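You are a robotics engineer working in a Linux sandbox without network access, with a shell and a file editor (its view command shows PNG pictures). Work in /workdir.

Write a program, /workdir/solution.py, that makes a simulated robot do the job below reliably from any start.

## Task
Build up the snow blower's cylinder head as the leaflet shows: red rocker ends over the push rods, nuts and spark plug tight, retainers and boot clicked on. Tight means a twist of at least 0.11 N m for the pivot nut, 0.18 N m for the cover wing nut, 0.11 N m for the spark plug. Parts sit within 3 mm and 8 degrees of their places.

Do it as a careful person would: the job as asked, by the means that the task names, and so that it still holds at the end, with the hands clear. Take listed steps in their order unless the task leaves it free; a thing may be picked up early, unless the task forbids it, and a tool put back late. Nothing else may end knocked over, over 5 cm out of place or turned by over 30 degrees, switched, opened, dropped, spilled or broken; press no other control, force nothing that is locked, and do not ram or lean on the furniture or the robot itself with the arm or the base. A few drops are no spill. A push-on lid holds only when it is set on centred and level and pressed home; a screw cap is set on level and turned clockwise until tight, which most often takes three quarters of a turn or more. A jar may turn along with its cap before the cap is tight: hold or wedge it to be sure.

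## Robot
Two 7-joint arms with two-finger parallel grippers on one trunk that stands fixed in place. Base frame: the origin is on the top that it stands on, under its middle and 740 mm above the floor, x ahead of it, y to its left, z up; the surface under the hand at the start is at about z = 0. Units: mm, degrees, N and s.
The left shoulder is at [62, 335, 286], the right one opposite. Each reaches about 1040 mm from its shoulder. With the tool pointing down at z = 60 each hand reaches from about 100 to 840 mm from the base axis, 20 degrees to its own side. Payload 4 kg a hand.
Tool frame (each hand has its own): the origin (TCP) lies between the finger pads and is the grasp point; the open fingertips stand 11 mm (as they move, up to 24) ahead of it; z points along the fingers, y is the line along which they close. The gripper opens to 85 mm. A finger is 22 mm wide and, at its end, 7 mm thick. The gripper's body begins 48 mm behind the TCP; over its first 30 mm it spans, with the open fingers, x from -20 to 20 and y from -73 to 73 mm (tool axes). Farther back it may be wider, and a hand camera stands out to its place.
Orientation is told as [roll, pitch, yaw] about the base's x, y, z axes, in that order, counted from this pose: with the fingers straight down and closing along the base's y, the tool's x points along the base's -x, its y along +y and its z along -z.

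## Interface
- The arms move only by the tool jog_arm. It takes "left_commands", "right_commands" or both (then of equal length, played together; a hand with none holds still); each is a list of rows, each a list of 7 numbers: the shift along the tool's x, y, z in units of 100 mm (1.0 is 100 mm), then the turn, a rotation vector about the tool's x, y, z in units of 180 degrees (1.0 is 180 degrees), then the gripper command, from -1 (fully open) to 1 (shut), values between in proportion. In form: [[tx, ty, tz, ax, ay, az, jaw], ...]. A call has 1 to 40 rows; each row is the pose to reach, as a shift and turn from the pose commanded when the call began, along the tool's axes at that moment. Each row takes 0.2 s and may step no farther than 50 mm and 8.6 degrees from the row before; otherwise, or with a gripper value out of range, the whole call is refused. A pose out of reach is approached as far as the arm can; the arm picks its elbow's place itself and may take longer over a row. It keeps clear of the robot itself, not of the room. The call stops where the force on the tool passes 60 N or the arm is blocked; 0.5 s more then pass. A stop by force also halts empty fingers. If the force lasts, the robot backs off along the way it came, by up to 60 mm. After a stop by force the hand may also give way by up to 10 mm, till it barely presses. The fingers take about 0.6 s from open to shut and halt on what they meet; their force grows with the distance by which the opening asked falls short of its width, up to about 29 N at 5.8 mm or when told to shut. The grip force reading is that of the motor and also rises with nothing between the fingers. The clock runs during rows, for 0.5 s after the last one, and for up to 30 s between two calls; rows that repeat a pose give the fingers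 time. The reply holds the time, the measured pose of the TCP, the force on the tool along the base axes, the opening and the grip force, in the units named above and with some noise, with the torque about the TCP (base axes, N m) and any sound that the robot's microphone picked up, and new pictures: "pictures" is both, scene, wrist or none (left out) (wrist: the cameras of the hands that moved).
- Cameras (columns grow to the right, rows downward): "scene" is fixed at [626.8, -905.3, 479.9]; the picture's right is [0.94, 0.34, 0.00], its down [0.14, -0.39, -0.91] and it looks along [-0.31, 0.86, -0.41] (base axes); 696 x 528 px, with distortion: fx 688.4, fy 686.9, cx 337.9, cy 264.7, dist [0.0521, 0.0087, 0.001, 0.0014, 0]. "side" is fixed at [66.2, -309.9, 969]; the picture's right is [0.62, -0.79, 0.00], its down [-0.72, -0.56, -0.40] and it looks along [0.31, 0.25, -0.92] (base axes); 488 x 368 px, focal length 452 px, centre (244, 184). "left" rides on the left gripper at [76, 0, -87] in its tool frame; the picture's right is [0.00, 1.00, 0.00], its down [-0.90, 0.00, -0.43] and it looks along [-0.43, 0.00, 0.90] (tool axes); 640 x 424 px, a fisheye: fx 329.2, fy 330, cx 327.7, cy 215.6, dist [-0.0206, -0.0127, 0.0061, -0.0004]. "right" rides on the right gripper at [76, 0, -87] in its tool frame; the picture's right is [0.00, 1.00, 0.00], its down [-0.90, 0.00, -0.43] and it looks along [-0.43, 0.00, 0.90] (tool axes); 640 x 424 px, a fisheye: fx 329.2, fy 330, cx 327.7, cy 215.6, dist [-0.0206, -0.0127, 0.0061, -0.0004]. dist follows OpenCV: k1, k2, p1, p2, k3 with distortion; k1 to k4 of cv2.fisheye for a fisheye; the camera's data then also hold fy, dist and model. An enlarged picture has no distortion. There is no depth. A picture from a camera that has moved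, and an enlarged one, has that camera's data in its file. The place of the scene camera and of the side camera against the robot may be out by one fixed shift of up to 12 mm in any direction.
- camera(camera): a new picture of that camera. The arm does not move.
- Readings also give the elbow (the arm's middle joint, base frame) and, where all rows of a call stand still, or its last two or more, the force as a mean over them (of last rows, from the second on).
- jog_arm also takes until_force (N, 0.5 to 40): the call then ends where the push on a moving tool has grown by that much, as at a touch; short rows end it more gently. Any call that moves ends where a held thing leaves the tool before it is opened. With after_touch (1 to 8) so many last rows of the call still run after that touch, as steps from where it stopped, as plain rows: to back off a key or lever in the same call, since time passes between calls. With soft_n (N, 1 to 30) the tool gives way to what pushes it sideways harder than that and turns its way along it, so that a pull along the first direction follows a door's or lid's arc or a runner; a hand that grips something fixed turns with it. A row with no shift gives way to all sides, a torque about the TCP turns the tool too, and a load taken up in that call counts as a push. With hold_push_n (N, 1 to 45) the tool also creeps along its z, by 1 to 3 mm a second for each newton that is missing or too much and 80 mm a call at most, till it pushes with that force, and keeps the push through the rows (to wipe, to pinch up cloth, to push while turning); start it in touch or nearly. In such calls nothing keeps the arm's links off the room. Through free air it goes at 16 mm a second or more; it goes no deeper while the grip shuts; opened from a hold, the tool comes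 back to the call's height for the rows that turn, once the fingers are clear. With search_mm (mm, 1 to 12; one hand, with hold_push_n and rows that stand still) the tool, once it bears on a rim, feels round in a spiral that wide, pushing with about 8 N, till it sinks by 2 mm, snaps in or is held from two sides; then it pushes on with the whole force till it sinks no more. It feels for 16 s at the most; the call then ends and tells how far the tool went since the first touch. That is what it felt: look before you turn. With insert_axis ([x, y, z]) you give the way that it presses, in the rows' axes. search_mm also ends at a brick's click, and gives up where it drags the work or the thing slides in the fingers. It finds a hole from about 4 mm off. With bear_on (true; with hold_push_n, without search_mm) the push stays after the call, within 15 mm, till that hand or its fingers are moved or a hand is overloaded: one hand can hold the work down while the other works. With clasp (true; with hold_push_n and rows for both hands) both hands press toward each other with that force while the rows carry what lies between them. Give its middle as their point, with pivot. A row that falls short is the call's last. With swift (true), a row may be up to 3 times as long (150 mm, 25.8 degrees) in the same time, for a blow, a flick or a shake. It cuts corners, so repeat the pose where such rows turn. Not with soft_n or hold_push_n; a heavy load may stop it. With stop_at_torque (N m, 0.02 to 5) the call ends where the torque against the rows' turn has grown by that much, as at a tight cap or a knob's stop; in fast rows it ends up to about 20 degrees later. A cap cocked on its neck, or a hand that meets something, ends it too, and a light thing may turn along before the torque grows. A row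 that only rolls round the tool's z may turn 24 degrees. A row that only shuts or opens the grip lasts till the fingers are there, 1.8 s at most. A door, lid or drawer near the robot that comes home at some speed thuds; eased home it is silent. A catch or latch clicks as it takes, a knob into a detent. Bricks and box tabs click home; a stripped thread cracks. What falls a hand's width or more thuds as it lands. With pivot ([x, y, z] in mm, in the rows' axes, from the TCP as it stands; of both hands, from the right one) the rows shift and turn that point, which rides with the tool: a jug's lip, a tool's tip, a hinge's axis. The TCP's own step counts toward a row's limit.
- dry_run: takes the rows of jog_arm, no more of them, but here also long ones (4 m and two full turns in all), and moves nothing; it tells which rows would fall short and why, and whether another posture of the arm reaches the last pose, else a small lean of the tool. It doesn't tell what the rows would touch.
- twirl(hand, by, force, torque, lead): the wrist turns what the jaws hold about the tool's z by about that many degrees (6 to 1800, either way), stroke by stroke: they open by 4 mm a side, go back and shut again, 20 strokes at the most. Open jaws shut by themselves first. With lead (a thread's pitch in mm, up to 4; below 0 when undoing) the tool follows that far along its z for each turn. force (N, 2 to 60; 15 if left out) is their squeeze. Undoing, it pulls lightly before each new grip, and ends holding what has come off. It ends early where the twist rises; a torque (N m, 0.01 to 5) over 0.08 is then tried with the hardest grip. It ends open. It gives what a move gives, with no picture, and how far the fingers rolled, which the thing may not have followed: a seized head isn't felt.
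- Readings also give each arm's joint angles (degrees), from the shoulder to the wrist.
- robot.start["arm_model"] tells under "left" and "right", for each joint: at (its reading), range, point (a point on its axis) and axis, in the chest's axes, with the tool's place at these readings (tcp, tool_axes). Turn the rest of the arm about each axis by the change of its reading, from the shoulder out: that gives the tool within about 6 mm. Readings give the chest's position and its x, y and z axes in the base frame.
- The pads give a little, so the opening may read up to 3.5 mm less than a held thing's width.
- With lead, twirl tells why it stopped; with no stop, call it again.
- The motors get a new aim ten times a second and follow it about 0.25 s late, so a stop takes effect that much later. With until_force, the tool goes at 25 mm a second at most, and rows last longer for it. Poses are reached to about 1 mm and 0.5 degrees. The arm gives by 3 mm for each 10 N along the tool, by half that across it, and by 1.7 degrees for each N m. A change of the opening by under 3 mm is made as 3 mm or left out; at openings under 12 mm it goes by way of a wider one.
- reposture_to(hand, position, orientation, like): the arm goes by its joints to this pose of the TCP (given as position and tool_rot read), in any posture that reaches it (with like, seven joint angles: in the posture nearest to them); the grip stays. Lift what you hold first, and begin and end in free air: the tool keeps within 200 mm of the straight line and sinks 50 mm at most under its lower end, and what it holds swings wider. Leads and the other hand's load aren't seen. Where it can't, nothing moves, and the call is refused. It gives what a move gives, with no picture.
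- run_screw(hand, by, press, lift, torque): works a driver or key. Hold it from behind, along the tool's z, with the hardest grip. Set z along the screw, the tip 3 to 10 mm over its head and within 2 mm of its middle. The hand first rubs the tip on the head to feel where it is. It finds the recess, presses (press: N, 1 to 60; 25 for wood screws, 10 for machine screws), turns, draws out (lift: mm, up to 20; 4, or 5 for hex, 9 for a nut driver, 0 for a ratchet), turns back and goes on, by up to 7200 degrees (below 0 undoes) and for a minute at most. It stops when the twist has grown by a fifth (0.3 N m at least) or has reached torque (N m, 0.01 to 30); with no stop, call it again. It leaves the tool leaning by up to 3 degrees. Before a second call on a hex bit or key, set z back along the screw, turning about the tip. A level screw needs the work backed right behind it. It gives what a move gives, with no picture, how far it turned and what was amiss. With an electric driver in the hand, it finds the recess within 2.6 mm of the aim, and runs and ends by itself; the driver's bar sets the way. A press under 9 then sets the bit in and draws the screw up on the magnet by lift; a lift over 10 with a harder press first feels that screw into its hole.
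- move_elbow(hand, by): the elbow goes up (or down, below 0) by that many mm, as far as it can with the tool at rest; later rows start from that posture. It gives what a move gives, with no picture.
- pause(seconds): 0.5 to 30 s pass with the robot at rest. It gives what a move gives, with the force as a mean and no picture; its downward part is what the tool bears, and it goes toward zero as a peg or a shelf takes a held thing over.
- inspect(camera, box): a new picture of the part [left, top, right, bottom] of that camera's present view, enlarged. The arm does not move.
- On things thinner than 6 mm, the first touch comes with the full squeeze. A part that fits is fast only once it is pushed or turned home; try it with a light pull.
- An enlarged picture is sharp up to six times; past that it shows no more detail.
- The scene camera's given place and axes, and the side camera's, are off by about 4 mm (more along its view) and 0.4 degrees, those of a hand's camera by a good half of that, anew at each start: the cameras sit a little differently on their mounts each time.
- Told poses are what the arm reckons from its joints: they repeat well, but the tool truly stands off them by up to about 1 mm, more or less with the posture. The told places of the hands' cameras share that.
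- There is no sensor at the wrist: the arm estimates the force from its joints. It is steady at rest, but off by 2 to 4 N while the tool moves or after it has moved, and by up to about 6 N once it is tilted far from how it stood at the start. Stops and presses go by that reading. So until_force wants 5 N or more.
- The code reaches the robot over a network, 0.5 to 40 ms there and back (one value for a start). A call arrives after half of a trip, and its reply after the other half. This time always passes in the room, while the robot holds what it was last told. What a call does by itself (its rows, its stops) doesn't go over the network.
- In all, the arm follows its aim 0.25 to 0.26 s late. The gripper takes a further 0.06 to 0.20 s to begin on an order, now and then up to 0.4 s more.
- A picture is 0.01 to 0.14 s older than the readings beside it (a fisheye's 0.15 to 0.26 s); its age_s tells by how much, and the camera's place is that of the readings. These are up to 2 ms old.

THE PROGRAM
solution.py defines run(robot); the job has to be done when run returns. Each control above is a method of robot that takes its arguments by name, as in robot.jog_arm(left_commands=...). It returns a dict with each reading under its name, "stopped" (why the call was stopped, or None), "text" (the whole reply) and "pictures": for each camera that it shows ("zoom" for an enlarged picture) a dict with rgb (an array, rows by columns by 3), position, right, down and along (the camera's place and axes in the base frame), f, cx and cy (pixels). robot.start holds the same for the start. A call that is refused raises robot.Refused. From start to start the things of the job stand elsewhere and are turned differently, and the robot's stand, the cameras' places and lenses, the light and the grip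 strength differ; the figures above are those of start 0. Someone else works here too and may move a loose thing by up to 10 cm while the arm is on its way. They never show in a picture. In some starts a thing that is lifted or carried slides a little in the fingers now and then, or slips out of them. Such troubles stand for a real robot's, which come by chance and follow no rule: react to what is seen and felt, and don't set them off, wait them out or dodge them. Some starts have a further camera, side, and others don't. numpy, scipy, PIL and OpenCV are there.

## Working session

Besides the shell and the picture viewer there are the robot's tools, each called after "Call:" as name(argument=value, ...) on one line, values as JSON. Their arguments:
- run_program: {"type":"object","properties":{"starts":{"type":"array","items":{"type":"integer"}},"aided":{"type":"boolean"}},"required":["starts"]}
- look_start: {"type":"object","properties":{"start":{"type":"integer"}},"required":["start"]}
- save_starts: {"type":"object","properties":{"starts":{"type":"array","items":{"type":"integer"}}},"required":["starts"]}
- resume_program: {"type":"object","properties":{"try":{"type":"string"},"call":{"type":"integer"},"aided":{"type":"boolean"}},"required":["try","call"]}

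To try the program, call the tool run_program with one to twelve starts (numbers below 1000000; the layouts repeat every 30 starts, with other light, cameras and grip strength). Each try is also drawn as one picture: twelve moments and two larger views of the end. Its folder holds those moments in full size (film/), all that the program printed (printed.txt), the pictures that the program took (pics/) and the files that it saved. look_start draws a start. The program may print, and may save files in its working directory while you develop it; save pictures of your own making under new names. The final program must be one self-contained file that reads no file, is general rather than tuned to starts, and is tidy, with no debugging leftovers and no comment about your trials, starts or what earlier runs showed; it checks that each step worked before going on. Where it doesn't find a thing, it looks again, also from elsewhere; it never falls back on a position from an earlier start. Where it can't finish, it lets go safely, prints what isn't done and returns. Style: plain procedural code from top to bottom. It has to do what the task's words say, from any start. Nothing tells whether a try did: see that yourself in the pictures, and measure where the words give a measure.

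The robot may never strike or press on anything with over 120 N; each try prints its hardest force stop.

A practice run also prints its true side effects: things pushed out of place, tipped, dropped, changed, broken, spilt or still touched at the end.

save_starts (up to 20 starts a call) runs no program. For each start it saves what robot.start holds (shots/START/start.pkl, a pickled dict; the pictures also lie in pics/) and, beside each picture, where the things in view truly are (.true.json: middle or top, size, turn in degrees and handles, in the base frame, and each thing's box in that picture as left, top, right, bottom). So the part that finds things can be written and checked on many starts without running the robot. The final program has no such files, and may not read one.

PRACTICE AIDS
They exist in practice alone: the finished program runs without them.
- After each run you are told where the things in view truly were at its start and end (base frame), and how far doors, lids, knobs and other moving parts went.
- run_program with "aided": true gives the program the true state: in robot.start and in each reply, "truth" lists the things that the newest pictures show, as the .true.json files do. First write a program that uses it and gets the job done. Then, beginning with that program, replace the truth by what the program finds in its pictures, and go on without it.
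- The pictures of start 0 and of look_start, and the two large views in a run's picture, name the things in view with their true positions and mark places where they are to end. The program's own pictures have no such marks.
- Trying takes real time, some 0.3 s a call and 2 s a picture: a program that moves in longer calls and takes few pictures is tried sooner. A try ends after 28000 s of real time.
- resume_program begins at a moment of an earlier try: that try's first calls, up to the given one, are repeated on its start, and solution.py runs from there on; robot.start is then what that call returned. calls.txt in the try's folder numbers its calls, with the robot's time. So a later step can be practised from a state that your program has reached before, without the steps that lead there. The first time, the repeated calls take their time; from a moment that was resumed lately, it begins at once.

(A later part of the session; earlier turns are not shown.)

```bash
cd /workdir; ls; wc -l src/*.py dev/*.py; cat dev/mk.sh; cat dev/full.py; cat dev/rec.py
```

```text
__pycache__
dev
pics
runs
shots
solution.py
src
src_019
start0
tmp
   181 src/10_geometry.py
   112 src/20_models.py
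   379 src/30_arms.py
   119 src/40_cameras.py
   114 src/50_fitting.py
   232 src/55_finding.py
   230 src/57_survey.py
   225 src/60_planning.py
   149 src/70_handling.py
   395 src/75_assembly.py
    21 src/79_run.py
    36 dev/collect.py
    15 dev/data.py
    64 dev/dims.py
    13 dev/e1.py
    21 dev/e2.py
    24 dev/e3.py
    94 dev/fit0.py
    17 dev/full.py
    72 dev/lib0.py
    21 dev/m_head.py
    25 dev/m_head2.py
    60 dev/mock.py
    41 dev/off.py
    46 dev/rec.py
     7 dev/t.py
    12 dev/t_cal.py
    12 dev/t_cal2.py
    21 dev/t_close.py
    16 dev/t_col.py
    10 dev/t_look.py
    33 dev/t_nut.py
    25 dev/t_plan.py
    13 dev/t_ret.py
    17 dev/t_route.py
    14 dev/t_zone.py
     1 dev/truthdata.py
    19 dev/util.py
    21 dev/x1.py
    19 dev/x2.py
    29 dev/x3.py
    19 dev/x4.py
    12 dev/x5.py
    47 dev/x6.py
    26 dev/x7.py
    37 dev/x8.py
  3116 total
#!/bin/bash
# mk.sh exp.py [checkpoint.pkl]
cd /workdir
cat src/[1-7]*.py dev/rec.py $1 > solution.py
if [ -n "$2" ]; then python3 - "$2" >> solution.py <<'P'
import sys,base64,zlib,pickle
b=open(sys.argv[1],'rb').read(); print('CP=%r'%base64.b64encode(zlib.compress(b))); print('call',pickle.loads(b)[2],file=sys.stderr)
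P
fi
python3 -m py_compile solution.py
_do_step=do_step
def do_step(kind,place):
    i=STEPS.index((kind,place)); DBG['tag']='%d %s'%(i,kind); state['step']=i; checkpoint(i); log('=====STEP',i,kind,'t',state['reading']['clock'],'real',round(time.time()-DBG['t0']))
    return _do_step(kind,place)
_run=run
def run(robot):
    import traceback
    try:
        if 'CP' in globals():
            restore(robot)
            for kind,place in STEPS[state['step']:globals().get('UPTO',14)]:
                t=do_step(kind,place)
                if t: print('FAILED',t); break
            leave()
        else: _run(robot)
    except Exception: traceback.print_exc(); log(traceback.format_exc())
    print('real',round(time.time()-DBG['t0']),'cpu',round(time.process_time()),'views',DBG['n'],'troubles',sum('TROUBLE' in l for l in open('log.txt')))


# ---- development only
import pickle, time
DBG={'n':0,'t0':time.time(),'tag':''}
_make_view=make_view
def make_view(picture,hand,tool,gap):
    v=_make_view(picture,hand,tool,gap); DBG['n']+=1; v['id']=DBG['n']
    name='v%03d'%DBG['n']; cv2.imwrite(name+'.png',picture['rgb'][:,:,::-1])
    pickle.dump(dict(pic={k:x for k,x in picture.items() if k!='rgb'},hand=hand,tool=tool,gap=gap,tag=DBG['tag'],grip=state.get('grip'),held=dict(state['held']),gain=state.get('gain'),mount=dict(state['mount']),clock=state['reading'].get('clock'),
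        things={k:{a:b for a,b in t.items() if a!='views'} for k,t in things.items()},bench=state.get('bench'),truth=state['reading'].get('truth')),open(name+'.pkl','wb'))
    return v
LOG=open('log.txt','w',buffering=1)
def log(*a,fit=None):
    print(*a,file=LOG)
    if fit:
        kind,T,views,covers=fit
        for v in views:
            im=v['rgb'][:,:,::-1].copy(); sh=SHAPES[kind]
            for p in pixels(v,apply(T,sh['points'][outline(sh,T,v,covers)])): cv2.circle(im,tuple(np.round(p*8).astype(int).tolist()),9,(0,255,0),-1,cv2.LINE_AA,3)
            cv2.imwrite('o%03d.jpg'%v['id'],im)
            d=pickle.load(open('v%03d.pkl'%v['id'],'rb')); d['fit']=(kind,T); pickle.dump(d,open('v%03d.pkl'%v['id'],'wb'))
np.set_printoptions(precision=2,suppress=True,linewidth=220)
_control=control
def control(name,**kw):
    DBG['calls']=DBG.get('calls',0)+1
    try: r=_control(name,**kw)
    except Exception as e:
        log('#%d'%DBG['calls'],name,'REFUSED',e); raise
    h=kw.get('hand') or kw.get('camera') or ('left' if 'left_commands' in kw else 'right' if 'right_commands' in kw else state['hand'])
    ex=[l for l in r['text'].split('\n') if not l.startswith(('clock','left_','right_','chest ','stops so far','hardest press')) and 'times; it has' not in l and 'joints allow a turn' not in l]
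    opt={k:(len(v) if k.endswith('commands') else v) for k,v in kw.items() if k not in('hand','camera','box')}
    if name=='inspect': log('#%d'%DBG['calls'],'inspect -> v%03d'%(DBG['n']+1),DBG['tag'])
    elif h+'_position' in r: log('#%d'%DBG['calls'],name,h,opt,'t',r['clock'],'p',r[h+'_position'],'r',r[h+'_tool_rot'],'F',r[h+'_contact_force'],'T',r[h+'_torque'],'g',r[h+'_finger_gap'],r[h+'_grasp_force'],'q',[round(x) for x in r[h+'_joint angles']],[e.replace('the force on the tool changed by as much as was asked; the commanded pose now lies on the row\'s line, as far along as the tool got','TOUCH') for e in ex] or '')
    else: log('#%d'%DBG['calls'],name,ex)
    return r
import base64, zlib
def checkpoint(tag):
    S={k:v for k,v in state.items() if k not in('robot','reading','lens')}
    S['lens']={h:{**{k:x for k,x in state['lens'][h].items() if k!='rgb'},'shape':state['lens'][h]['rgb'].shape} for h in HANDS}
    Th={k:{a:b for a,b in t.items() if a!='views'} for k,t in things.items()}
    pickle.dump((S,Th,DBG['calls'],DBG['n']),open('cp_%s.pkl'%tag,'wb')); log('CHECKPOINT',tag,DBG['calls'])
def restore(robot):
    S,Th,DBG['calls'],DBG['n']=pickle.loads(zlib.decompress(base64.b64decode(CP)))
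    for h in HANDS: S['lens'][h]['rgb']=np.zeros(S['lens'][h].pop('shape'),np.uint8)
    state.clear(); state.update(S); things.clear(); things.update(Th); state.update(robot=robot,reading=robot.start)
```

```bash
cd /workdir; cat src/10_geometry.py src/20_models.py
```

```text
import cv2
import numpy as np
from scipy.spatial import ConvexHull, cKDTree
from scipy.spatial.transform import Rotation

# --------------------------------------------------------------------------------------
# Geometry. Units are mm and degrees; a pose is a 4x4 matrix.
# --------------------------------------------------------------------------------------

X, Y, Z = np.eye(3)


def unit(v):
    v = np.asarray(v, float)
    return v / (np.linalg.norm(v, axis=-1, keepdims=True) + 1e-12)


def norm(v):
    return float(np.linalg.norm(v))


def angle(a, b):
    return float(np.degrees(np.arccos(np.clip(unit(a) @ unit(b), -1, 1))))


def wrap(degrees):
    return (degrees + 180) % 360 - 180


def turn(rotvec):
    return cv2.Rodrigues(np.radians(np.asarray(rotvec, float)))[0]


def rotvec_of(R):
    return np.degrees(Rotation.from_matrix(R[:3, :3]).as_rotvec())


def turn_between(a, b):
    axis = np.cross(a, b)
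    if norm(axis) < 1e-9:
        axis = np.cross(a, X if abs(a[0]) < 0.9 else Y)
    return turn(unit(axis) * angle(a, b))


def pose(R=None, p=(0, 0, 0)):
    T = np.eye(4)
    if R is not None:
        T[:3, :3] = R[:3, :3]
    T[:3, 3] = p
    return T


def upright(x, y, z, yaw):
    return pose(turn(Z * yaw), (x, y, z))


def yaw_of(T):
    return float(np.degrees(np.arctan2(T[1, 0], T[0, 0])))


def levelled(T):
    return upright(T[0, 3], T[1, 3], 0, yaw_of(T))


def inv(T):
    return pose(T[:3, :3].T, -T[:3, :3].T @ T[:3, 3])


def apply(T, points):
    return np.asarray(points, float) @ T[:3, :3].T + T[:3, 3]


def shifted(T, by):
    return pose(T, T[:3, 3] + by)


def nudged(T, step):
    """The pose after a shift step[:3] and a turn step[3:] about its own origin."""
    return pose(turn(step[3:]) @ T[:3, :3], T[:3, 3] + step[:3])


def step_between(A, B):
    return np.r_[B[:3, 3] - A[:3, 3], rotvec_of(B[:3, :3] @ A[:3, :3].T)]


# --------------------------------------------------------------------------------------
# Shapes are unions of convex solids, with sample points on their edges and faces.
# --------------------------------------------------------------------------------------


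def solid(points, colour, traced=True):
    """The convex hull of the points. Only a traced solid's edges are sought in pictures."""
    points = np.asarray(points, float)
    hull = ConvexHull(points)
    normals = hull.equations[:, :3]
    face, corner = np.nonzero((hull.neighbors > np.arange(len(normals))[:, None])
                              & ((normals[:, None] * normals[hull.neighbors]).sum(axis=2) < 0.99999))
    edges = np.stack([points[hull.simplices[face, corner - 1]], points[hull.simplices[face, corner - 2]],
                      normals[face], normals[hull.neighbors[face, corner]]], axis=1)
    return {"corners": points[hull.vertices], "middle": points.mean(axis=0), "faces": points[hull.simplices], "edges": edges,
            "planes": np.unique(hull.equations.round(6), axis=0), "colour": colour, "traced": traced}


def block(xs, ys, zs, colour, traced=True):
    return solid([(x, y, z) for x in xs for y in ys for z in zs], colour, traced)


def lathe(profile, colour, at=(0, 0), sides=36, phase=0, traced=True):
    """A convex solid of revolution about z; the profile lists (radius, height)."""
    a = np.radians(phase + np.arange(sides) * 360 / sides)
    return solid([(at[0] + r * np.cos(t), at[1] + r * np.sin(t), z) for r, z in profile for t in a], colour, traced)


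def post(radius, z0, z1, colour, at=(0, 0), **more):
    return lathe([(radius, z0), (radius, z1)], colour, at, **more)


def inside(body, points, depth):
    within = ((points > body["corners"].min(axis=0)) & (points < body["corners"].max(axis=0))).all(axis=1)
    within[within] = (points[within] @ body["planes"][:, :3].T + body["planes"][:, 3]).max(axis=1) < -depth
    return within


def face_points(body, spacing):
    """Points spread over the faces, in strips along each triangle's longest side."""
    found = []
    for corners in body["faces"]:
        sides = np.linalg.norm(corners - corners[[1, 2, 0]], axis=1)
        a, b, c = np.roll(corners, -sides.argmax(), axis=0)
        u = np.linspace(0, 1, int(sides.max() / spacing * 1.3) + 2)[:, None, None]
        v = np.linspace(0, 1, int(sides.min() / spacing * 1.3) + 2)[None, :, None]
        tip, near, far = (a, b, c) if sides.argmin() == (sides.argmax() + 1) % 3 else (b, a, c)
        found.append((tip + u * (near - tip + v * (far - near))).reshape(-1, 3))
    points = np.concatenate(found)
    return points[np.unique(np.round(points / spacing) @ [1, 1e3, 1e6], return_index=True)[1]]


def shape(solids, holes=(), trace_step=1.5, cloud_step=2.5):
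    """Holes are (x, y, z, radius, side): round mouths that open along side * z."""
    rows = [np.zeros((0, 14))]
    for body in solids:
        if body["traced"]:
            length = np.linalg.norm(body["edges"][:, 1] - body["edges"][:, 0], axis=1)
            count = np.maximum(1, np.round(length / trace_step)).astype(int)
            a, b, n1, n2 = np.repeat(body["edges"], count, axis=0).transpose(1, 0, 2)
            share = np.concatenate([(np.arange(n) + 0.5) / n for n in count])[:, None]
            rows.append(np.c_[a + share * (b - a), unit(b - a), n1, n2, np.repeat(np.minimum(1, length / trace_step), count),
                              np.zeros(len(a))])
    for x, y, z, radius, side in holes:
        for t in np.linspace(0, 2 * np.pi, 24, endpoint=False):
            c, s = np.cos(t), np.sin(t)
            rows.append([[x + radius * c, y + radius * s, z, -s, c, 0, 0, 0, side, 0, 0, side, 1, 1]])
    rows = np.concatenate(rows)
    cloud = np.concatenate([face_points(body, cloud_step) for body in solids])
    for body in solids:
        rows = rows[~inside(body, rows[:, :3], 0.05)]
        cloud = cloud[~inside(body, cloud, 0.05)]
    corners = np.concatenate([body["corners"] for body in solids])
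    return {"solids": solids, "holes": holes, "points": rows[:, :3], "along": rows[:, 3:6], "n1": rows[:, 6:9],
            "n2": rows[:, 9:12], "weight": rows[:, 12],
            "sharp": ((rows[:, 6:9] * rows[:, 9:12]).sum(1) < 0.8) | (rows[:, 13] > 0),
            "cloud": np.concatenate([cloud, corners]), "corners": corners,
            "radius": np.linalg.norm(corners, axis=1).max()}


def hidden_by(solids, points, eye):
    """Which of the points the solids hide from the eye (all in the solids' frame)."""
    hidden = np.zeros(len(points), bool)
    sight = unit(points - eye)
    for body in solids:
        middle = body["middle"]
        reach = np.linalg.norm(body["corners"] - middle, axis=1).max()
        near = np.flatnonzero(~hidden & (norm(middle - eye) ** 2 - (sight @ (middle - eye)) ** 2 < reach ** 2))
        if len(near):
            normals, offsets = body["planes"][:, :3], body["planes"][:, 3] + 0.08
            a, b = points[near] @ normals.T + offsets, normals @ eye + offsets
            t = a / np.where(np.abs(a - b) < 1e-9, 1e-9, a - b)
            enter = np.where(a > 0, np.where(b < 0, t, 2), 0).max(axis=1)
            leave = np.where((a <= 0) & (b > 0), t, 1).min(axis=1)
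            hidden[near] = enter < leave
    return hidden


# --------------------------------------------------------------------------------------
# The things of the job. A part's origin is its middle, and its z points up once it is fitted.
# --------------------------------------------------------------------------------------

DECK = 52.0
VALVES_X = (0.0, -48.0)
VALVE_Y, ROD_Y = -30.0, 30.0
CENTRE_STUD = (-24.0, 0.0)
PLUG_HOLE = (66.0, 0.0)
STEM_TOP, SEAT, STUD_TOP, CENTRE_STUD_TOP, BOSS_TOP = 86.0, 86.9, 109.1, 144.4, 56.0


def head_shape():
    solids = [block((-100, 100), (-75, 75), (0, 18.3), "pine"),
              block((-84, 84), (-57, 57), (18.3, DECK), "deck"),
              block((-83.8, 83.8), (-60.7, 60.7), (46.5, 48.4), "deck"),
              block((-83, 83), (-60, 60), (22, 47), "deck", False),
              post(11.5, DECK, BOSS_TOP, "deck", PLUG_HOLE),
              lathe([(3, DECK), (3, CENTRE_STUD_TOP - 1.2), (1.8, CENTRE_STUD_TOP)], "steel", CENTRE_STUD, 24)]
    holes = [(*PLUG_HOLE, BOSS_TOP, 7.2, 1)]
    for side in (-1, 1):
        solids += [post(7.4, DECK, 57.2, "dark", (70, 42 * side), sides=6, phase=30),
                   block((-70.5, 22.5), (46.6 * side, 48.5 * side), (DECK, 57.3), "deck"),
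                   block((-24 + 44.6 * side, -24 + 46.5 * side), (-46.6, 46.6), (DECK, 57.3), "deck")]
    for x in VALVES_X:
        solids += [lathe([(6.7, DECK), (6.7, 59.6), (3.1, 62.2)], "brass", (x, VALVE_Y), 24),
                   lathe([(2.95, DECK), (2.95, STEM_TOP - 1), (2, STEM_TOP)], "steel", (x, VALVE_Y), 24),
                   lathe([(2.95, SEAT), (2.95, STUD_TOP - 1), (2, STUD_TOP)], "dark", (x, 0), 24),
                   block((x - 10.5, x + 10.5), (-6.65, 6.65), (DECK, SEAT), "deck"),
                   block((x - 10.5, x - 8.7), (-6.65, 6.65), (SEAT, 92.1), "deck"),
                   block((x + 8.7, x + 10.5), (-6.65, 6.65), (SEAT, 92.1), "deck")]
        holes.append((x, ROD_Y, DECK, 3.5, 1))
    return shape(solids, holes, 2.5, 3)


def bore(radius, z0, z1):
    return [(0, 0, z0, radius, -1), (0, 0, z1, radius, 1)]


def drum(radius, half, chamfer, colour):
    return lathe([(radius - chamfer, -half), (radius, chamfer - half), (radius, half - chamfer), (radius - chamfer, half)], colour)


def make_shapes():
    wing = ((6, -7.9), (6, -1.1), (13.9, 9.1), (18.7, 8.2), (18.7, 0.7), (13, -5.9))
    wings = [solid([(side * x, y, z) for x, z in wing for y in (-2, 2)], "steel") for side in (-1, 1)]
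    nose = solid([(x, y, z) for x in (-5, 5)
                  for y, z in ((-11.9, -6.5), (-11.9, 4.4), (-29.1, 0.4), (-36, -2.5), (-36, -6.5))], "dark")
    tail = solid([(side * (6 - cut), y, z) for side in (-1, 1) for cut, z in ((1.5, -6.5), (0, -5), (0, 0), (1.5, 1.55))
                  for y in (11.9, 36 - cut)], "dark")
    ribs = [block((-38, 38), (y - 1.2, y + 1.2), (26.3, 27.6), "orange") for y in (-42, -34, -26, 26, 34, 42)]
    return {
        "head": head_shape(),
        "spring": shape([post(10.05, -10.5, 10.5, "dark")], bore(7.35, -10.5, 10.5)),
        "retainer": shape([drum(10.95, 3.9, 0.55, "gold")], bore(4.85, -3.9, 3.9)),
        "rod": shape([lathe([(1.5, -33.2), (3, -31.7), (3, 31.7), (1.5, 33.2)], "steel", sides=24)]),
        "rocker": shape([block((-6.85, 6.85), (-11.9, 11.9), (-6.5, 4.45), "dark"), tail, nose,
                         post(4.65, 1.55, 6, "red", (0, 30), sides=6, phase=30)], bore(3.7, -6.5, 4.45)),
        "nut": shape([post(8.25, -6.3, 6.3, "steel")], [(0, 0, -6.3, 4.3, -1), (0, 0, 6.3, 3.4, 1)]),
        "plug": shape([lathe([(5.3, -29.8), (6.75, -28.35), (6.75, -16.8)], "dark"),
                       post(11.5, -16.8, -5.9, "steel", sides=6, phase=30), lathe([(6, -5.9), (6, 20.7), (4.5, 22.2)], "white"),
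                       lathe([(3, 22.2), (3, 29.2), (2.4, 29.8)], "steel", sides=24)]),
        "cover": shape([block((-50.9, 50.9), (-52.9, 52.9), (-39.3, 26.3), "orange"), post(14.8, 26.3, 39.3, "orange"), *ribs],
                       [(0, 0, 39.3, 3.75, 1)], 3, 4),
        "wing nut": shape([post(8, -9.1, 1.1, "steel"), *wings], bore(3.4, -9.1, 1.1)),
        "boot": shape([lathe([(10, -20), (10, 16.9), (7, 20)], "dark")], [(0, 0, -20, 6.85, -1)]),
        "small board": shape([block((-99.7, 99.7), (-84.7, 84.7), (0, 11.7), "board"),
                              *[post(10.5, 11.7, 31.6, "pine", (x, 60)) for x in (-80, 80)],
                              *[post(5.6, 11.7, 19.8, "pine", (x, -62.4)) for x in (-27, 27)]], (), 3, 3),
        "large board": shape([block((-109.7, 109.7), (-84.7, 84.7), (0, 11.7), "board"),
                              post(14.2, 11.7, 23, "pine", (-68.5, 60)), post(4.5, 11.7, 20.7, "pine", (-68.5, 0))], (), 3, 3),
        "leaflet": shape([solid([(x, y + t, z) for x in (-210, 210) for y, z in ((0, 0), (140, 264)) for t in (0, 4)],
                                "paper")], (), 8, 10),
        "trunk": shape([post(52, 0, 45, "robot", traced=False), post(48, 45, 64, "robot", traced=False),
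                        post(34, 64, 86, "robot", traced=False), block((-115, 70), (-28, 28), (84, 105), "robot", False),
                        solid([(x + 18 * np.cos(t), 18 * np.sin(t), z) for x, z in ((0, 105), (-110, 750))
                               for t in np.arange(12) * np.pi / 6], "robot", False)], (), 3, 5),
        "arm base": shape([post(58, 0, 345, "robot", sides=16, traced=False)], (), 3, 8),
    }


SHAPES = make_shapes()


def fingertip(gap):
    """How far the fingertips stand ahead of the TCP at this opening."""
    return float(np.sqrt(57.5 ** 2 - (gap / 2 - 5.7) ** 2) - 33)


def finger_solids(narrow, wide):
    """The room that the fingers take up between two openings."""
    solids = []
    inner, outer, tip, back = narrow / 2, wide / 2, fingertip(narrow), fingertip(wide)
    for side in (-1, 1):
        for section in ([(11, inner, tip), (11, outer + 7.5, tip), (11, inner, back - 42), (11, outer + 7.5, back - 42)],
                        [(8, outer + 6, tip - 3), (8, outer + 13, tip - 3), (13.5, outer + 6, back - 40),
                         (13.5, outer + 27, back - 40)],
                        [(19.5, inner, tip - 41.5), (19.5, outer + 14, tip - 41.5), (19.5, outer + 33, tip - 46),
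                         (19.5, max(63, outer + 33), -58), (19.5, 70, -98), (19.5, 5, -98)]):
            solids.append(solid([(s * x, side * y, z) for x, y, z in section for s in (-1, 1)], "robot", False))
    return solids


PALM = [block((-20, 20), (-36, 36), (-80, -52), "robot", False),
        lathe([(30, -78), (39, -95), (39, -140)], "robot", sides=12, traced=False),
        solid([(x, y, z) for x, z in ((35, -122), (60, -98), (88, -88), (101, -116), (40, -142)) for y in (-16, 16)],
              "robot", False),
        block((-68, -35), (-16, 16), (-136, -87), "robot", False),
        block((0, 76), (-49, 49), (-182, -140), "robot", False),
        post(49, -360, -140, "robot", sides=12, traced=False)]
```

```bash
cd /workdir; cat src/30_arms.py src/40_cameras.py
```

```text
# --------------------------------------------------------------------------------------
# What is known during a run
# --------------------------------------------------------------------------------------

HANDS = ("left", "right")
OPEN = 85.3
DOWN = np.diag([-1.0, 1.0, -1.0])    # the tool's axes with the fingers straight down
state = {}      # the robot, its latest reading, each hand's commanded opening, the bench's axes
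things = {}     # name -> {"kind", "pose"} for everything that has been located


class Trouble(Exception):
    """A step did not work as planned."""


def control(name, **arguments):
    reply = getattr(state["robot"], name)(**arguments)
    if "right_position" in reply:
        state["reading"] = reply
    state["sounds"] += [line for line in reply["text"].split("\n") if line.startswith("heard")]
    return reply


def tool_pose(hand):
    reading = state["reading"]
    R = Rotation.from_euler("xyz", reading[hand + "_tool_rot"], degrees=True).as_matrix()
    return pose(R @ DOWN, reading[hand + "_position"])


def finger_gap(hand):
    return state["reading"][hand + "_finger_gap"]


def tool_force(hand):
    return np.array(state["reading"][hand + "_contact_force"], float)


def other(hand):
    return HANDS[hand == "left"]


# --------------------------------------------------------------------------------------
# Reach and clearance
# --------------------------------------------------------------------------------------

UPPER_ARM, FOREARM, WRIST = 421.0, 314.5, 309.5
BACK_WALL = 265     # the bench's post and back wall stand this far behind the row of parts boards


def shoulder(hand):
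    return np.array([60.0, 330.0 if hand == "left" else -330.0, 286.0])


def arm_line(hand, position, axis):
    """Elbow and wrist for a TCP position and tool axis, with the elbow as high as it goes."""
    wrist = position - WRIST * axis
    span = np.clip(norm(wrist - shoulder(hand)), 120, UPPER_ARM + FOREARM - 1)
    out = unit(wrist - shoulder(hand))
    along = (span ** 2 + UPPER_ARM ** 2 - FOREARM ** 2) / (2 * span)
    return shoulder(hand) + along * out + np.sqrt(UPPER_ARM ** 2 - along ** 2) * unit(Z - out * out[2]), wrist


def forearm(hand, position, axis):
    """The forearm's direction, taken to lean outward a little even where it hangs straight down."""
    elbow, wrist = arm_line(hand, position, axis)
    along, outward = unit(wrist - elbow), unit((wrist - shoulder(hand)) * [1, 1, 0])
    return unit(along + outward * max(0, 0.5 - along @ outward))


def rolled(hand, position, axis, roll):
    """The tool pose at which the last joint stands at about this angle."""
    y = unit(np.cross(axis, forearm(hand, position, axis)))
    R = np.column_stack([np.cross(y, axis), y, axis])
    return pose(R @ turn(-Z * roll), position)


def roll_of(hand, T):
    R = rolled(hand, T[:3, 3], T[:3, 2], 0)[:3, :3].T @ T[:3, :3]
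    return -yaw_of(R)


def reach_margin(hand, T):
    """Roughly how many degrees the arm stays inside its limits at this tool pose."""
    out = T[:3, 3] - WRIST * T[:3, 2] - shoulder(hand)
    bend = angle(forearm(hand, T[:3, 3], T[:3, 2]), T[:3, 2])
    return min((norm(out) - 240) / 3, (718 - norm(out)) / 2, (norm(out[:2]) - 90) / 3, 114 - bend, bend - 15,
               163 - abs(roll_of(hand, T)))


def joint_chain(hand, joints):
    """The tool's pose at these joint angles, and for each joint its axis and a point on it."""
    model = state["arm model"][hand]
    T, axes, points = pose(None, state["reading"]["chest position"]), [], []
    for joint, at, axis, point in zip(joints, model["at"], model["axis"], model["point"]):
        axes.append(T[:3, :3] @ axis)
        points.append(apply(T, point))
        R = turn(np.array(axis) * (joint - at))
        T = T @ pose(R, point - R @ point)
    return T @ pose(np.transpose(model["tool_axes"]), model["tcp"]), np.array(axes), np.array(points)


def first_strain(hand, path):
    """The row of the path at which the shoulder would wind up or the elbow stray to the wall, and whether it winds up.

    The arm follows a path with the least motion of its joints, so its elbow drifts on the way.
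    """
    joints = np.array(state["reading"][hand + "_joint angles"], float)
    here, axes, points = joint_chain(hand, joints)
    for row, T in enumerate(path):
        slopes = np.c_[np.radians(np.cross(axes, here[:3, 3] - points)), axes].T
        joints += np.linalg.pinv(slopes) @ step_between(here, T)
        here, axes, points = joint_chain(hand, joints)
        behind, planned = apply(inv(state["bench"]), [points[3], arm_line(hand, T[:3, 3], T[:3, 2])[0]])[:, 1]
        wound_up = max(abs(joints[0]), abs(joints[2])) > 150
        if wound_up or behind > max(BACK_WALL - 80, planned + 25):
            return row, wound_up
    return None, False


def hull_of(solids):
    return {"planes": np.concatenate([body["planes"] for body in solids]).astype(np.float32),
            "starts": np.cumsum([0] + [len(body["planes"]) for body in solids[:-1]]),
            "corners": np.concatenate([body["corners"] for body in solids])}


PALM_HULL = hull_of(PALM)
FINGER_HULLS = {}


def finger_hull(narrow, wide):
    key = (round(narrow), round(wide))
    if key not in FINGER_HULLS:
        FINGER_HULLS[key] = hull_of(finger_solids(*key))
    return FINGER_HULLS[key]


def hull_distance(hull, points):
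    """A lower bound of the distance from the points to the hull, in its own frame (30 at most)."""
    near = points[((points > hull["corners"].min(axis=0) - 30) & (points < hull["corners"].max(axis=0) + 30)).all(axis=1)]
    if not len(near):
        return 30.0
    heights = hull["planes"][:, :3] @ near.T.astype(np.float32) + hull["planes"][:, 3:]
    return min(30.0, min(float(part.max(axis=0).min()) for part in np.split(heights, hull["starts"][1:])))


def obstacles(but=(), around=None, radius=420):
    cloud = np.concatenate([apply(thing["pose"], SHAPES[thing["kind"]]["cloud"])
                            for name, thing in things.items() if name not in but])
    return cloud if around is None else cloud[np.linalg.norm(cloud - around, axis=1) < radius]


def finger_clearance(T, narrow, wide, cloud):
    hull = finger_hull(narrow, wide)
    return min(apply(T, hull["corners"])[:, 2].min(), hull_distance(hull, apply(inv(T), cloud)))


def palm_clearance(T, cloud):
    return min(apply(T, PALM_HULL["corners"])[:, 2].min(), hull_distance(PALM_HULL, apply(inv(T), cloud)))


def arm_points(hand, T):
    elbow, wrist = arm_line(hand, T[:3, 3], T[:3, 2])
    return np.concatenate([np.linspace(shoulder(hand), elbow, 5)[2:], np.linspace(elbow, wrist, 6),
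                           np.linspace(wrist, T[:3, 3] - 50 * T[:3, 2], 5)])


def wall_clearance(hand, T):
    if "bench" not in state:
        return 100.0
    to_bench = inv(state["bench"])
    corners = np.concatenate([PALM_HULL["corners"], finger_hull(OPEN, OPEN)["corners"]])
    return BACK_WALL - max(apply(to_bench, arm_points(hand, T))[:, 1].max() + 60, apply(to_bench @ T, corners)[:, 1].max())


def arm_clearance(hand, T):
    """How far the arm's links stay from the back wall, the trunk's pole and the other arm."""
    pole = np.linspace((0, 0, 105), (-110, 0, 750), 14)
    links = arm_points(hand, T)[:-2, None]
    return min(wall_clearance(hand, T), np.linalg.norm(links - pole, axis=2).min() - 72,
               np.linalg.norm(links - state["idle"][other(hand)], axis=2).min() - 120)


def note_idle(hand):
    """Notes where this arm stands while the other one works."""
    state["idle"][hand] = np.concatenate([np.linspace(shoulder(hand), state["reading"][hand + "_elbow"], 8),
                                          arm_points(hand, tool_pose(hand))[3:]])


def pose_is_free(hand, T, cloud, gap=OPEN, margin=12):
    return (arm_clearance(hand, T) > 0 and palm_clearance(T, cloud) > margin
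            and finger_clearance(T, gap, gap, cloud) > margin)


def among(T, poses, shift, twist):
    return any(norm(T[:3, 3] - A[:3, 3]) < shift and norm(step_between(T, A)[3:]) < twist for A in poses)


# --------------------------------------------------------------------------------------
# Moving
# --------------------------------------------------------------------------------------

CRUISE = 185    # the height at which a hand and its load clear everything on the bench


def rows_for(hand, path):
    to_tool = inv(tool_pose(hand))
    jaw = float(np.clip(1 - 2 * state["opening"][hand] / OPEN, -1, 1))
    return [[*map(float, np.r_[(to_tool @ T)[:3, 3] / 100, rotvec_of(to_tool @ T) / 180]), jaw] for T in path]


def follow(hand, path, **options):
    """Runs through the poses, one a row. Tells whether the hand got to the end."""
    size = 25 if len(path) > 36 else 36
    for first in range(0, len(path), size):
        part = path[first:first + size]
        part = straight(tool_pose(hand), part[0], 48)[:-1] + part
        reply = control("jog_arm", **{hand + "_commands": rows_for(hand, part)}, **options)
        short = norm(tool_pose(hand)[:3, 3] - part[-1][:3, 3]) > 10 or "out of reach" in reply["text"]
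        if reply["stopped"] or short:
            return False
    return True


def straight(A, B, stride=45.0):
    step = step_between(A, B)
    n = int(max(1, np.ceil(norm(step[:3]) / stride), np.ceil(norm(step[3:]) / 8.2)))
    return [nudged(A, step * (i + 1) / n) for i in range(n)]


def glide(hand, T, stride=45.0, rest=0, **options):
    return follow(hand, straight(tool_pose(hand), T, stride) + [T] * rest, **options)


def set_opening(hand, gap):
    state["opening"][hand] = gap
    follow(hand, [tool_pose(hand)])


def sweep(hand, A, B, via=()):
    """Poses from A to B through the points via, with the wrist rolling the way that its joint allows."""
    roll_a, roll_b = roll_of(hand, A), roll_of(hand, B)
    if abs(roll_a) > 120:
        last_joint = state["reading"][hand + "_joint angles"][6] * (1 if hand == "right" else -1)
        roll_a = last_joint + wrap(roll_a - last_joint)
    knots = np.array([A[:3, 3], *via, B[:3, 3]])
    marks = np.r_[0, np.cumsum(np.linalg.norm(np.diff(knots, axis=0), axis=1) + 1e-3)]
    n = int(max(1, marks[-1] / 43, abs(roll_b - roll_a) / 12))
    while True:
        path = [rolled(hand, np.array([np.interp(t * marks[-1], marks, knots[:, i]) for i in range(3)]),
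                       unit((1 - t) * A[:3, 2] + t * B[:3, 2]), (1 - t) * roll_a + t * roll_b)
                for t in np.linspace(0, 1, n + 1)]
        steps = np.array([step_between(a, b) for a, b in zip(path, path[1:])])
        excess = max(np.linalg.norm(steps[:, :3], axis=1).max() / 45, np.linalg.norm(steps[:, 3:], axis=1).max() / 7.8)
        if excess <= 1 or n > 150:
            return path[1:] if excess <= 1 else []
        n = max(n + 1, int(n * min(excess, 1.5)))


def crossing(hand, start, goal, load):
    """The freest way over the things on the bench, and its margin. The load hangs that far below the TCP."""
    cloud = obstacles(but=[state["held"][hand]])[::3]
    gap = max(state["opening"][hand], finger_gap(hand))
    outward = unit(((start[:3, 3] + goal[:3, 3]) / 2 - shoulder(hand)) * [1, 1, 0])
    ends = min(10, reach_margin(hand, start), reach_margin(hand, goal))
    walls = min(5, arm_clearance(hand, start), arm_clearance(hand, goal))
    best, best_margin = [], -np.inf
    for height in (0, CRUISE + load, CRUISE + load + 60):
        A, B = [T if T[2, 3] >= height else shifted(T, Z * (height - T[2, 3])) for T in (start, goal)]
        for bulge in (0, 80, 160):
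            across = sweep(hand, A, B, [(A[:3, 3] + B[:3, 3]) / 2 + outward * bulge] if bulge else ())
            margin = min([min(reach_margin(hand, T) - ends + 8, arm_clearance(hand, T) - walls + 3,
                              min(palm_clearance(T, cloud), finger_clearance(T, gap, gap, cloud),
                                  finger_clearance(shifted(T, -Z * load), gap, gap, cloud)) - 15) for T in across],
                         default=-np.inf)
            if margin > best_margin:
                best_margin = margin
                best = (straight(start, A) if A is not start else []) + across + (straight(B, goal) if B is not goal else [])
            if margin >= 0:
                return best, margin
    return best, best_margin


def route(hand, goal, load):
    """A free way to the goal, if need be by way of a place high in front of the arm."""
    start = tool_pose(hand)
    path, margin = crossing(hand, start, goal, load)
    for yaw in range(-75, 76, 25) if margin < -4 else ():
        hub = rolled(hand, shoulder(hand) + 380 * turn(Z * yaw) @ X + 20 * Z, -Z, roll_of(hand, goal) / 2)
        if arm_clearance(hand, hub) > 0 and margin < -4:
            (there, first), (on, second) = crossing(hand, start, hub, load), crossing(hand, hub, goal, load)
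            if min(first, second) > margin:
                path, margin = there + on, min(first, second)
    if margin < -12:
        raise Trouble("there is no free way for the %s hand" % hand)
    return path


def raise_elbow(hand, tolerance):
    T = tool_pose(hand)
    lack = arm_line(hand, T[:3, 3], T[:3, 2])[0][2] - state["reading"][hand + "_elbow"][2]
    if lack > tolerance:
        control("move_elbow", hand=hand, by=float(max(lack, 0) + 5))


def unwind(hand, load):
    """Turns the shoulder's joints back toward their middles, at a pose where the tool hardly moves for it."""
    ready = ready_pose(hand)
    follow(hand, route(hand, ready, load))
    raise_elbow(hand, 5)
    out = ready[:3, 3] - shoulder(hand)
    heading = np.degrees(np.arctan2(out[1], out[0])) * (1 if hand == "right" else -1)
    control("reposture_to", hand=hand, position=ready[:3, 3].tolist(), like=[float(heading), 3, 0, 100, 0, 77, 0],
            orientation=[0, 0, yaw_of(ready[:3, :3] @ DOWN)])


def travel(hand, goal, load=0, opening=None):
    """Takes the hand to the goal by a free way. The fingers narrow to the opening as it sets out, or widen at the goal."""
    path, unwound = route(hand, goal, load), False
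    if opening is not None:
        state["opening"][hand] = min(opening, state["opening"][hand])
    for _ in range(4):
        row, wound_up = first_strain(hand, path)
        if wound_up and not unwound:
            unwind(hand, load)
            path, unwound = route(hand, goal, load), True
        elif row is not None and not wound_up:
            if not follow(hand, path[:row]):
                raise Trouble("the %s hand was stopped on its way" % hand)
            raise_elbow(hand, -5)
            path = path[row:]
        else:
            break
    if not follow(hand, path + [goal] * 2):
        raise Trouble("the %s hand was stopped on its way" % hand)
    raise_elbow(hand, 20)
    if opening is not None and opening > state["opening"][hand]:
        set_opening(hand, opening)


def ready_pose(hand):
    """A pose high over the bench, close to the arm's own base and clear of the wall."""
    cloud = obstacles()[::5]
    poses = [rolled(hand, shoulder(hand) + 330 * turn(Z * yaw) @ X + 40 * Z, -Z, 0) for yaw in range(-25, -85, -8)]
    return max(poses, key=lambda T: min(wall_clearance(hand, T), finger_clearance(T, OPEN, OPEN, cloud), 25))


def park(hand):
    """Raises the arm out of the other one's way."""
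    if not state["parked"][hand]:
        ready = ready_pose(hand)
        travel(hand, ready)
        away = state["bench"][:3, 0] if hand == "right" else unit((ready[:3, 3] - shoulder(hand)) * [1, 1, 0])
        follow(hand, sweep(hand, tool_pose(hand), rolled(hand, shoulder(hand) + 500 * away + 610 * Z, away, 0)))
        state["parked"][hand] = True
        note_idle(hand)


def activate(hand):
    park(other(hand))
    if state["parked"][hand]:
        follow(hand, sweep(hand, tool_pose(hand), ready_pose(hand)))
        state["parked"][hand] = False
    state["hand"] = hand


def begin(robot):
    state.clear()
    things.clear()
    state.update(robot=robot, reading=robot.start, opening={hand: OPEN for hand in HANDS},
                 held={hand: None for hand in HANDS}, parked={hand: False for hand in HANDS},
                 lens=robot.start["pictures"], mount={hand: np.zeros(6) for hand in HANDS}, hand="right", idle={},
                 sounds=[], lost={}, shunned=[])
    state["arm model"] = robot.start["arm_model"]
    things["trunk"] = {"kind": "trunk", "pose": np.eye(4)}
    for hand in HANDS:
        note_idle(hand)
        things[hand + " base"] = {"kind": "arm base", "pose": pose(None, shoulder(hand) * [1, 1, 0])}


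# --------------------------------------------------------------------------------------
# Pictures. A view is an enlarged, undistorted picture of a hand camera with that camera's pose.
# --------------------------------------------------------------------------------------

CAMERA = pose(np.column_stack([Y, unit([-0.9026, 0, -0.4305]), unit([-0.4305, 0, 0.9026])]), (76, 0, -87))
PROBES = np.array([(0, 0, 0), (9, 0, 0), (-9, 0, 0), (0, 9, 0), (0, -9, 0)])


def mount(hand):
    """The camera's pose on the hand, with the correction found by calibration."""
    return CAMERA @ nudged(np.eye(4), state["mount"][hand])


def fisheye_pixels(hand, rays):
    lens = state["lens"][hand]
    off_axis = np.hypot(rays[:, 0], rays[:, 1]) + 1e-9
    theta = np.arctan2(off_axis, rays[:, 2])
    bent = theta * np.polyval([*lens["dist"][::-1], 1], theta ** 2)
    return rays[:, :2] * (bent / off_axis)[:, None] * (lens["f"], lens["fy"]) + (lens["cx"], lens["cy"])


def snap(hand, target, radius):
    """A view of the ball of this radius round the target."""
    middle = apply(inv(tool_pose(hand) @ mount(hand)), target)
    u, v = fisheye_pixels(hand, middle[None])[0]
    half = max(36, state["lens"][hand]["f"] * np.arctan(radius / norm(middle)))
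    height, width = state["lens"][hand]["rgb"].shape[:2]
    u, v = np.clip(u, 0, width), np.clip(v, 0, height)
    box = [int(max(0, u - half)), int(max(0, v - half)), int(min(width, u + half)), int(min(height, v + half))]
    picture = control("inspect", camera=hand, box=box)["pictures"]["zoom"]
    return make_view(picture, hand, tool_pose(hand), finger_gap(hand))


def make_view(picture, hand, tool, gap):
    return aligned({"hand": hand, "tool": tool, "gap": gap, "f": picture["f"], "rgb": picture["rgb"],
                    "centre": np.array([picture["cx"], picture["cy"]]),
                    "smooth": cv2.GaussianBlur(picture["rgb"].astype(np.float32), (0, 0), 0.8)})


def aligned(view, slack=np.zeros(6)):
    """The view with its camera's pose as the latest calibration has it."""
    return {**view, "pose": view["tool"] @ mount(view["hand"]) @ nudged(np.eye(4), slack)}


def pixels(view, points):
    local = apply(inv(view["pose"]), points)
    return local[..., :2] / np.maximum(local[..., 2:], 1) * view["f"] + view["centre"]


def eye_of(view):
    return view["pose"][:3, 3]


def sight_is_clear(eye, target, but=()):
    for name, thing in things.items():
        if name not in but and thing["kind"] in ("head", "cover", "trunk", "leaflet", "arm base"):
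            to_thing = inv(thing["pose"])
            if hidden_by(SHAPES[thing["kind"]]["solids"], apply(to_thing, target + PROBES), apply(to_thing, eye)).any():
                return False
    return True


def viewpoints(hand, target, distance, leans, but):
    """Free tool poses from which the camera sees the target a little above its picture's middle."""
    cloud = obstacles(but=[state["held"][hand]], around=target, radius=distance + 300)[::3]
    sight = CAMERA[:3, :3] @ unit([0, -0.14, 1])
    found = []
    for lean in leans:
        for yaw in range(0, 360, 20):
            R = turn(Z * yaw) @ turn(Y * lean) @ DOWN
            eye = target - distance * R @ sight
            T = pose(R, eye - R @ CAMERA[:3, 3])
            before_trunk = min(T[0, 3], T[0, 3] - WRIST * T[0, 2]) > 30
            if (before_trunk and reach_margin(hand, T) > 8 and pose_is_free(hand, T, cloud, margin=18)
                    and sight_is_clear(eye, target, but) and not among(T, state["shunned"], 40, 25)):
                found.append(T)
    return found


def effort(hand, T):
    """About how many seconds the hand needs to get there."""
    now = tool_pose(hand)
    return max(norm(T[:3, 3] - now[:3, 3]) / 220, abs(roll_of(hand, T) - roll_of(hand, now)) / 42)


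def sight_from(T, target):
    return target - apply(T, CAMERA[:3, 3])


def pick_viewpoints(hand, target, candidates, count, apart, seen_from=()):
    """Viewpoints that are near at hand and whose lines of sight lie about this many degrees apart."""
    chosen, sights = [], [target - eye for eye in seen_from]
    while candidates and len(chosen) < count:
        best = min(candidates, key=lambda T: effort(hand, T)
                   + 0.5 * sum(max(0, apart - angle(sight_from(T, target), s)) for s in sights))
        candidates = [T for T in candidates if T is not best]
        chosen.append(best)
        sights.append(sight_from(best, target))
    return chosen


def look_at(hand, target, radius, distance, count=2, but=(), seen_from=()):
    """Views of the ball round the target from up to this many sides."""
    candidates = viewpoints(hand, target, distance, (-12, 0, 14, 28) if distance < 350 else (0, 14, 28, 40), but)
    chosen = pick_viewpoints(hand, target, candidates, count, 38 if distance < 350 else 25, seen_from)
    chosen.sort(key=lambda T: roll_of(hand, T))
    if chosen and effort(hand, chosen[-1]) < effort(hand, chosen[0]):
        chosen.reverse()
    views = []
    for T in chosen:
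        try:
            travel(hand, T, opening=OPEN)
            views.append(snap(hand, target, radius))
        except Trouble as error:
            log("SHUNNED", error, T[:3, 3])
            state["shunned"].append(T)
    return views
```

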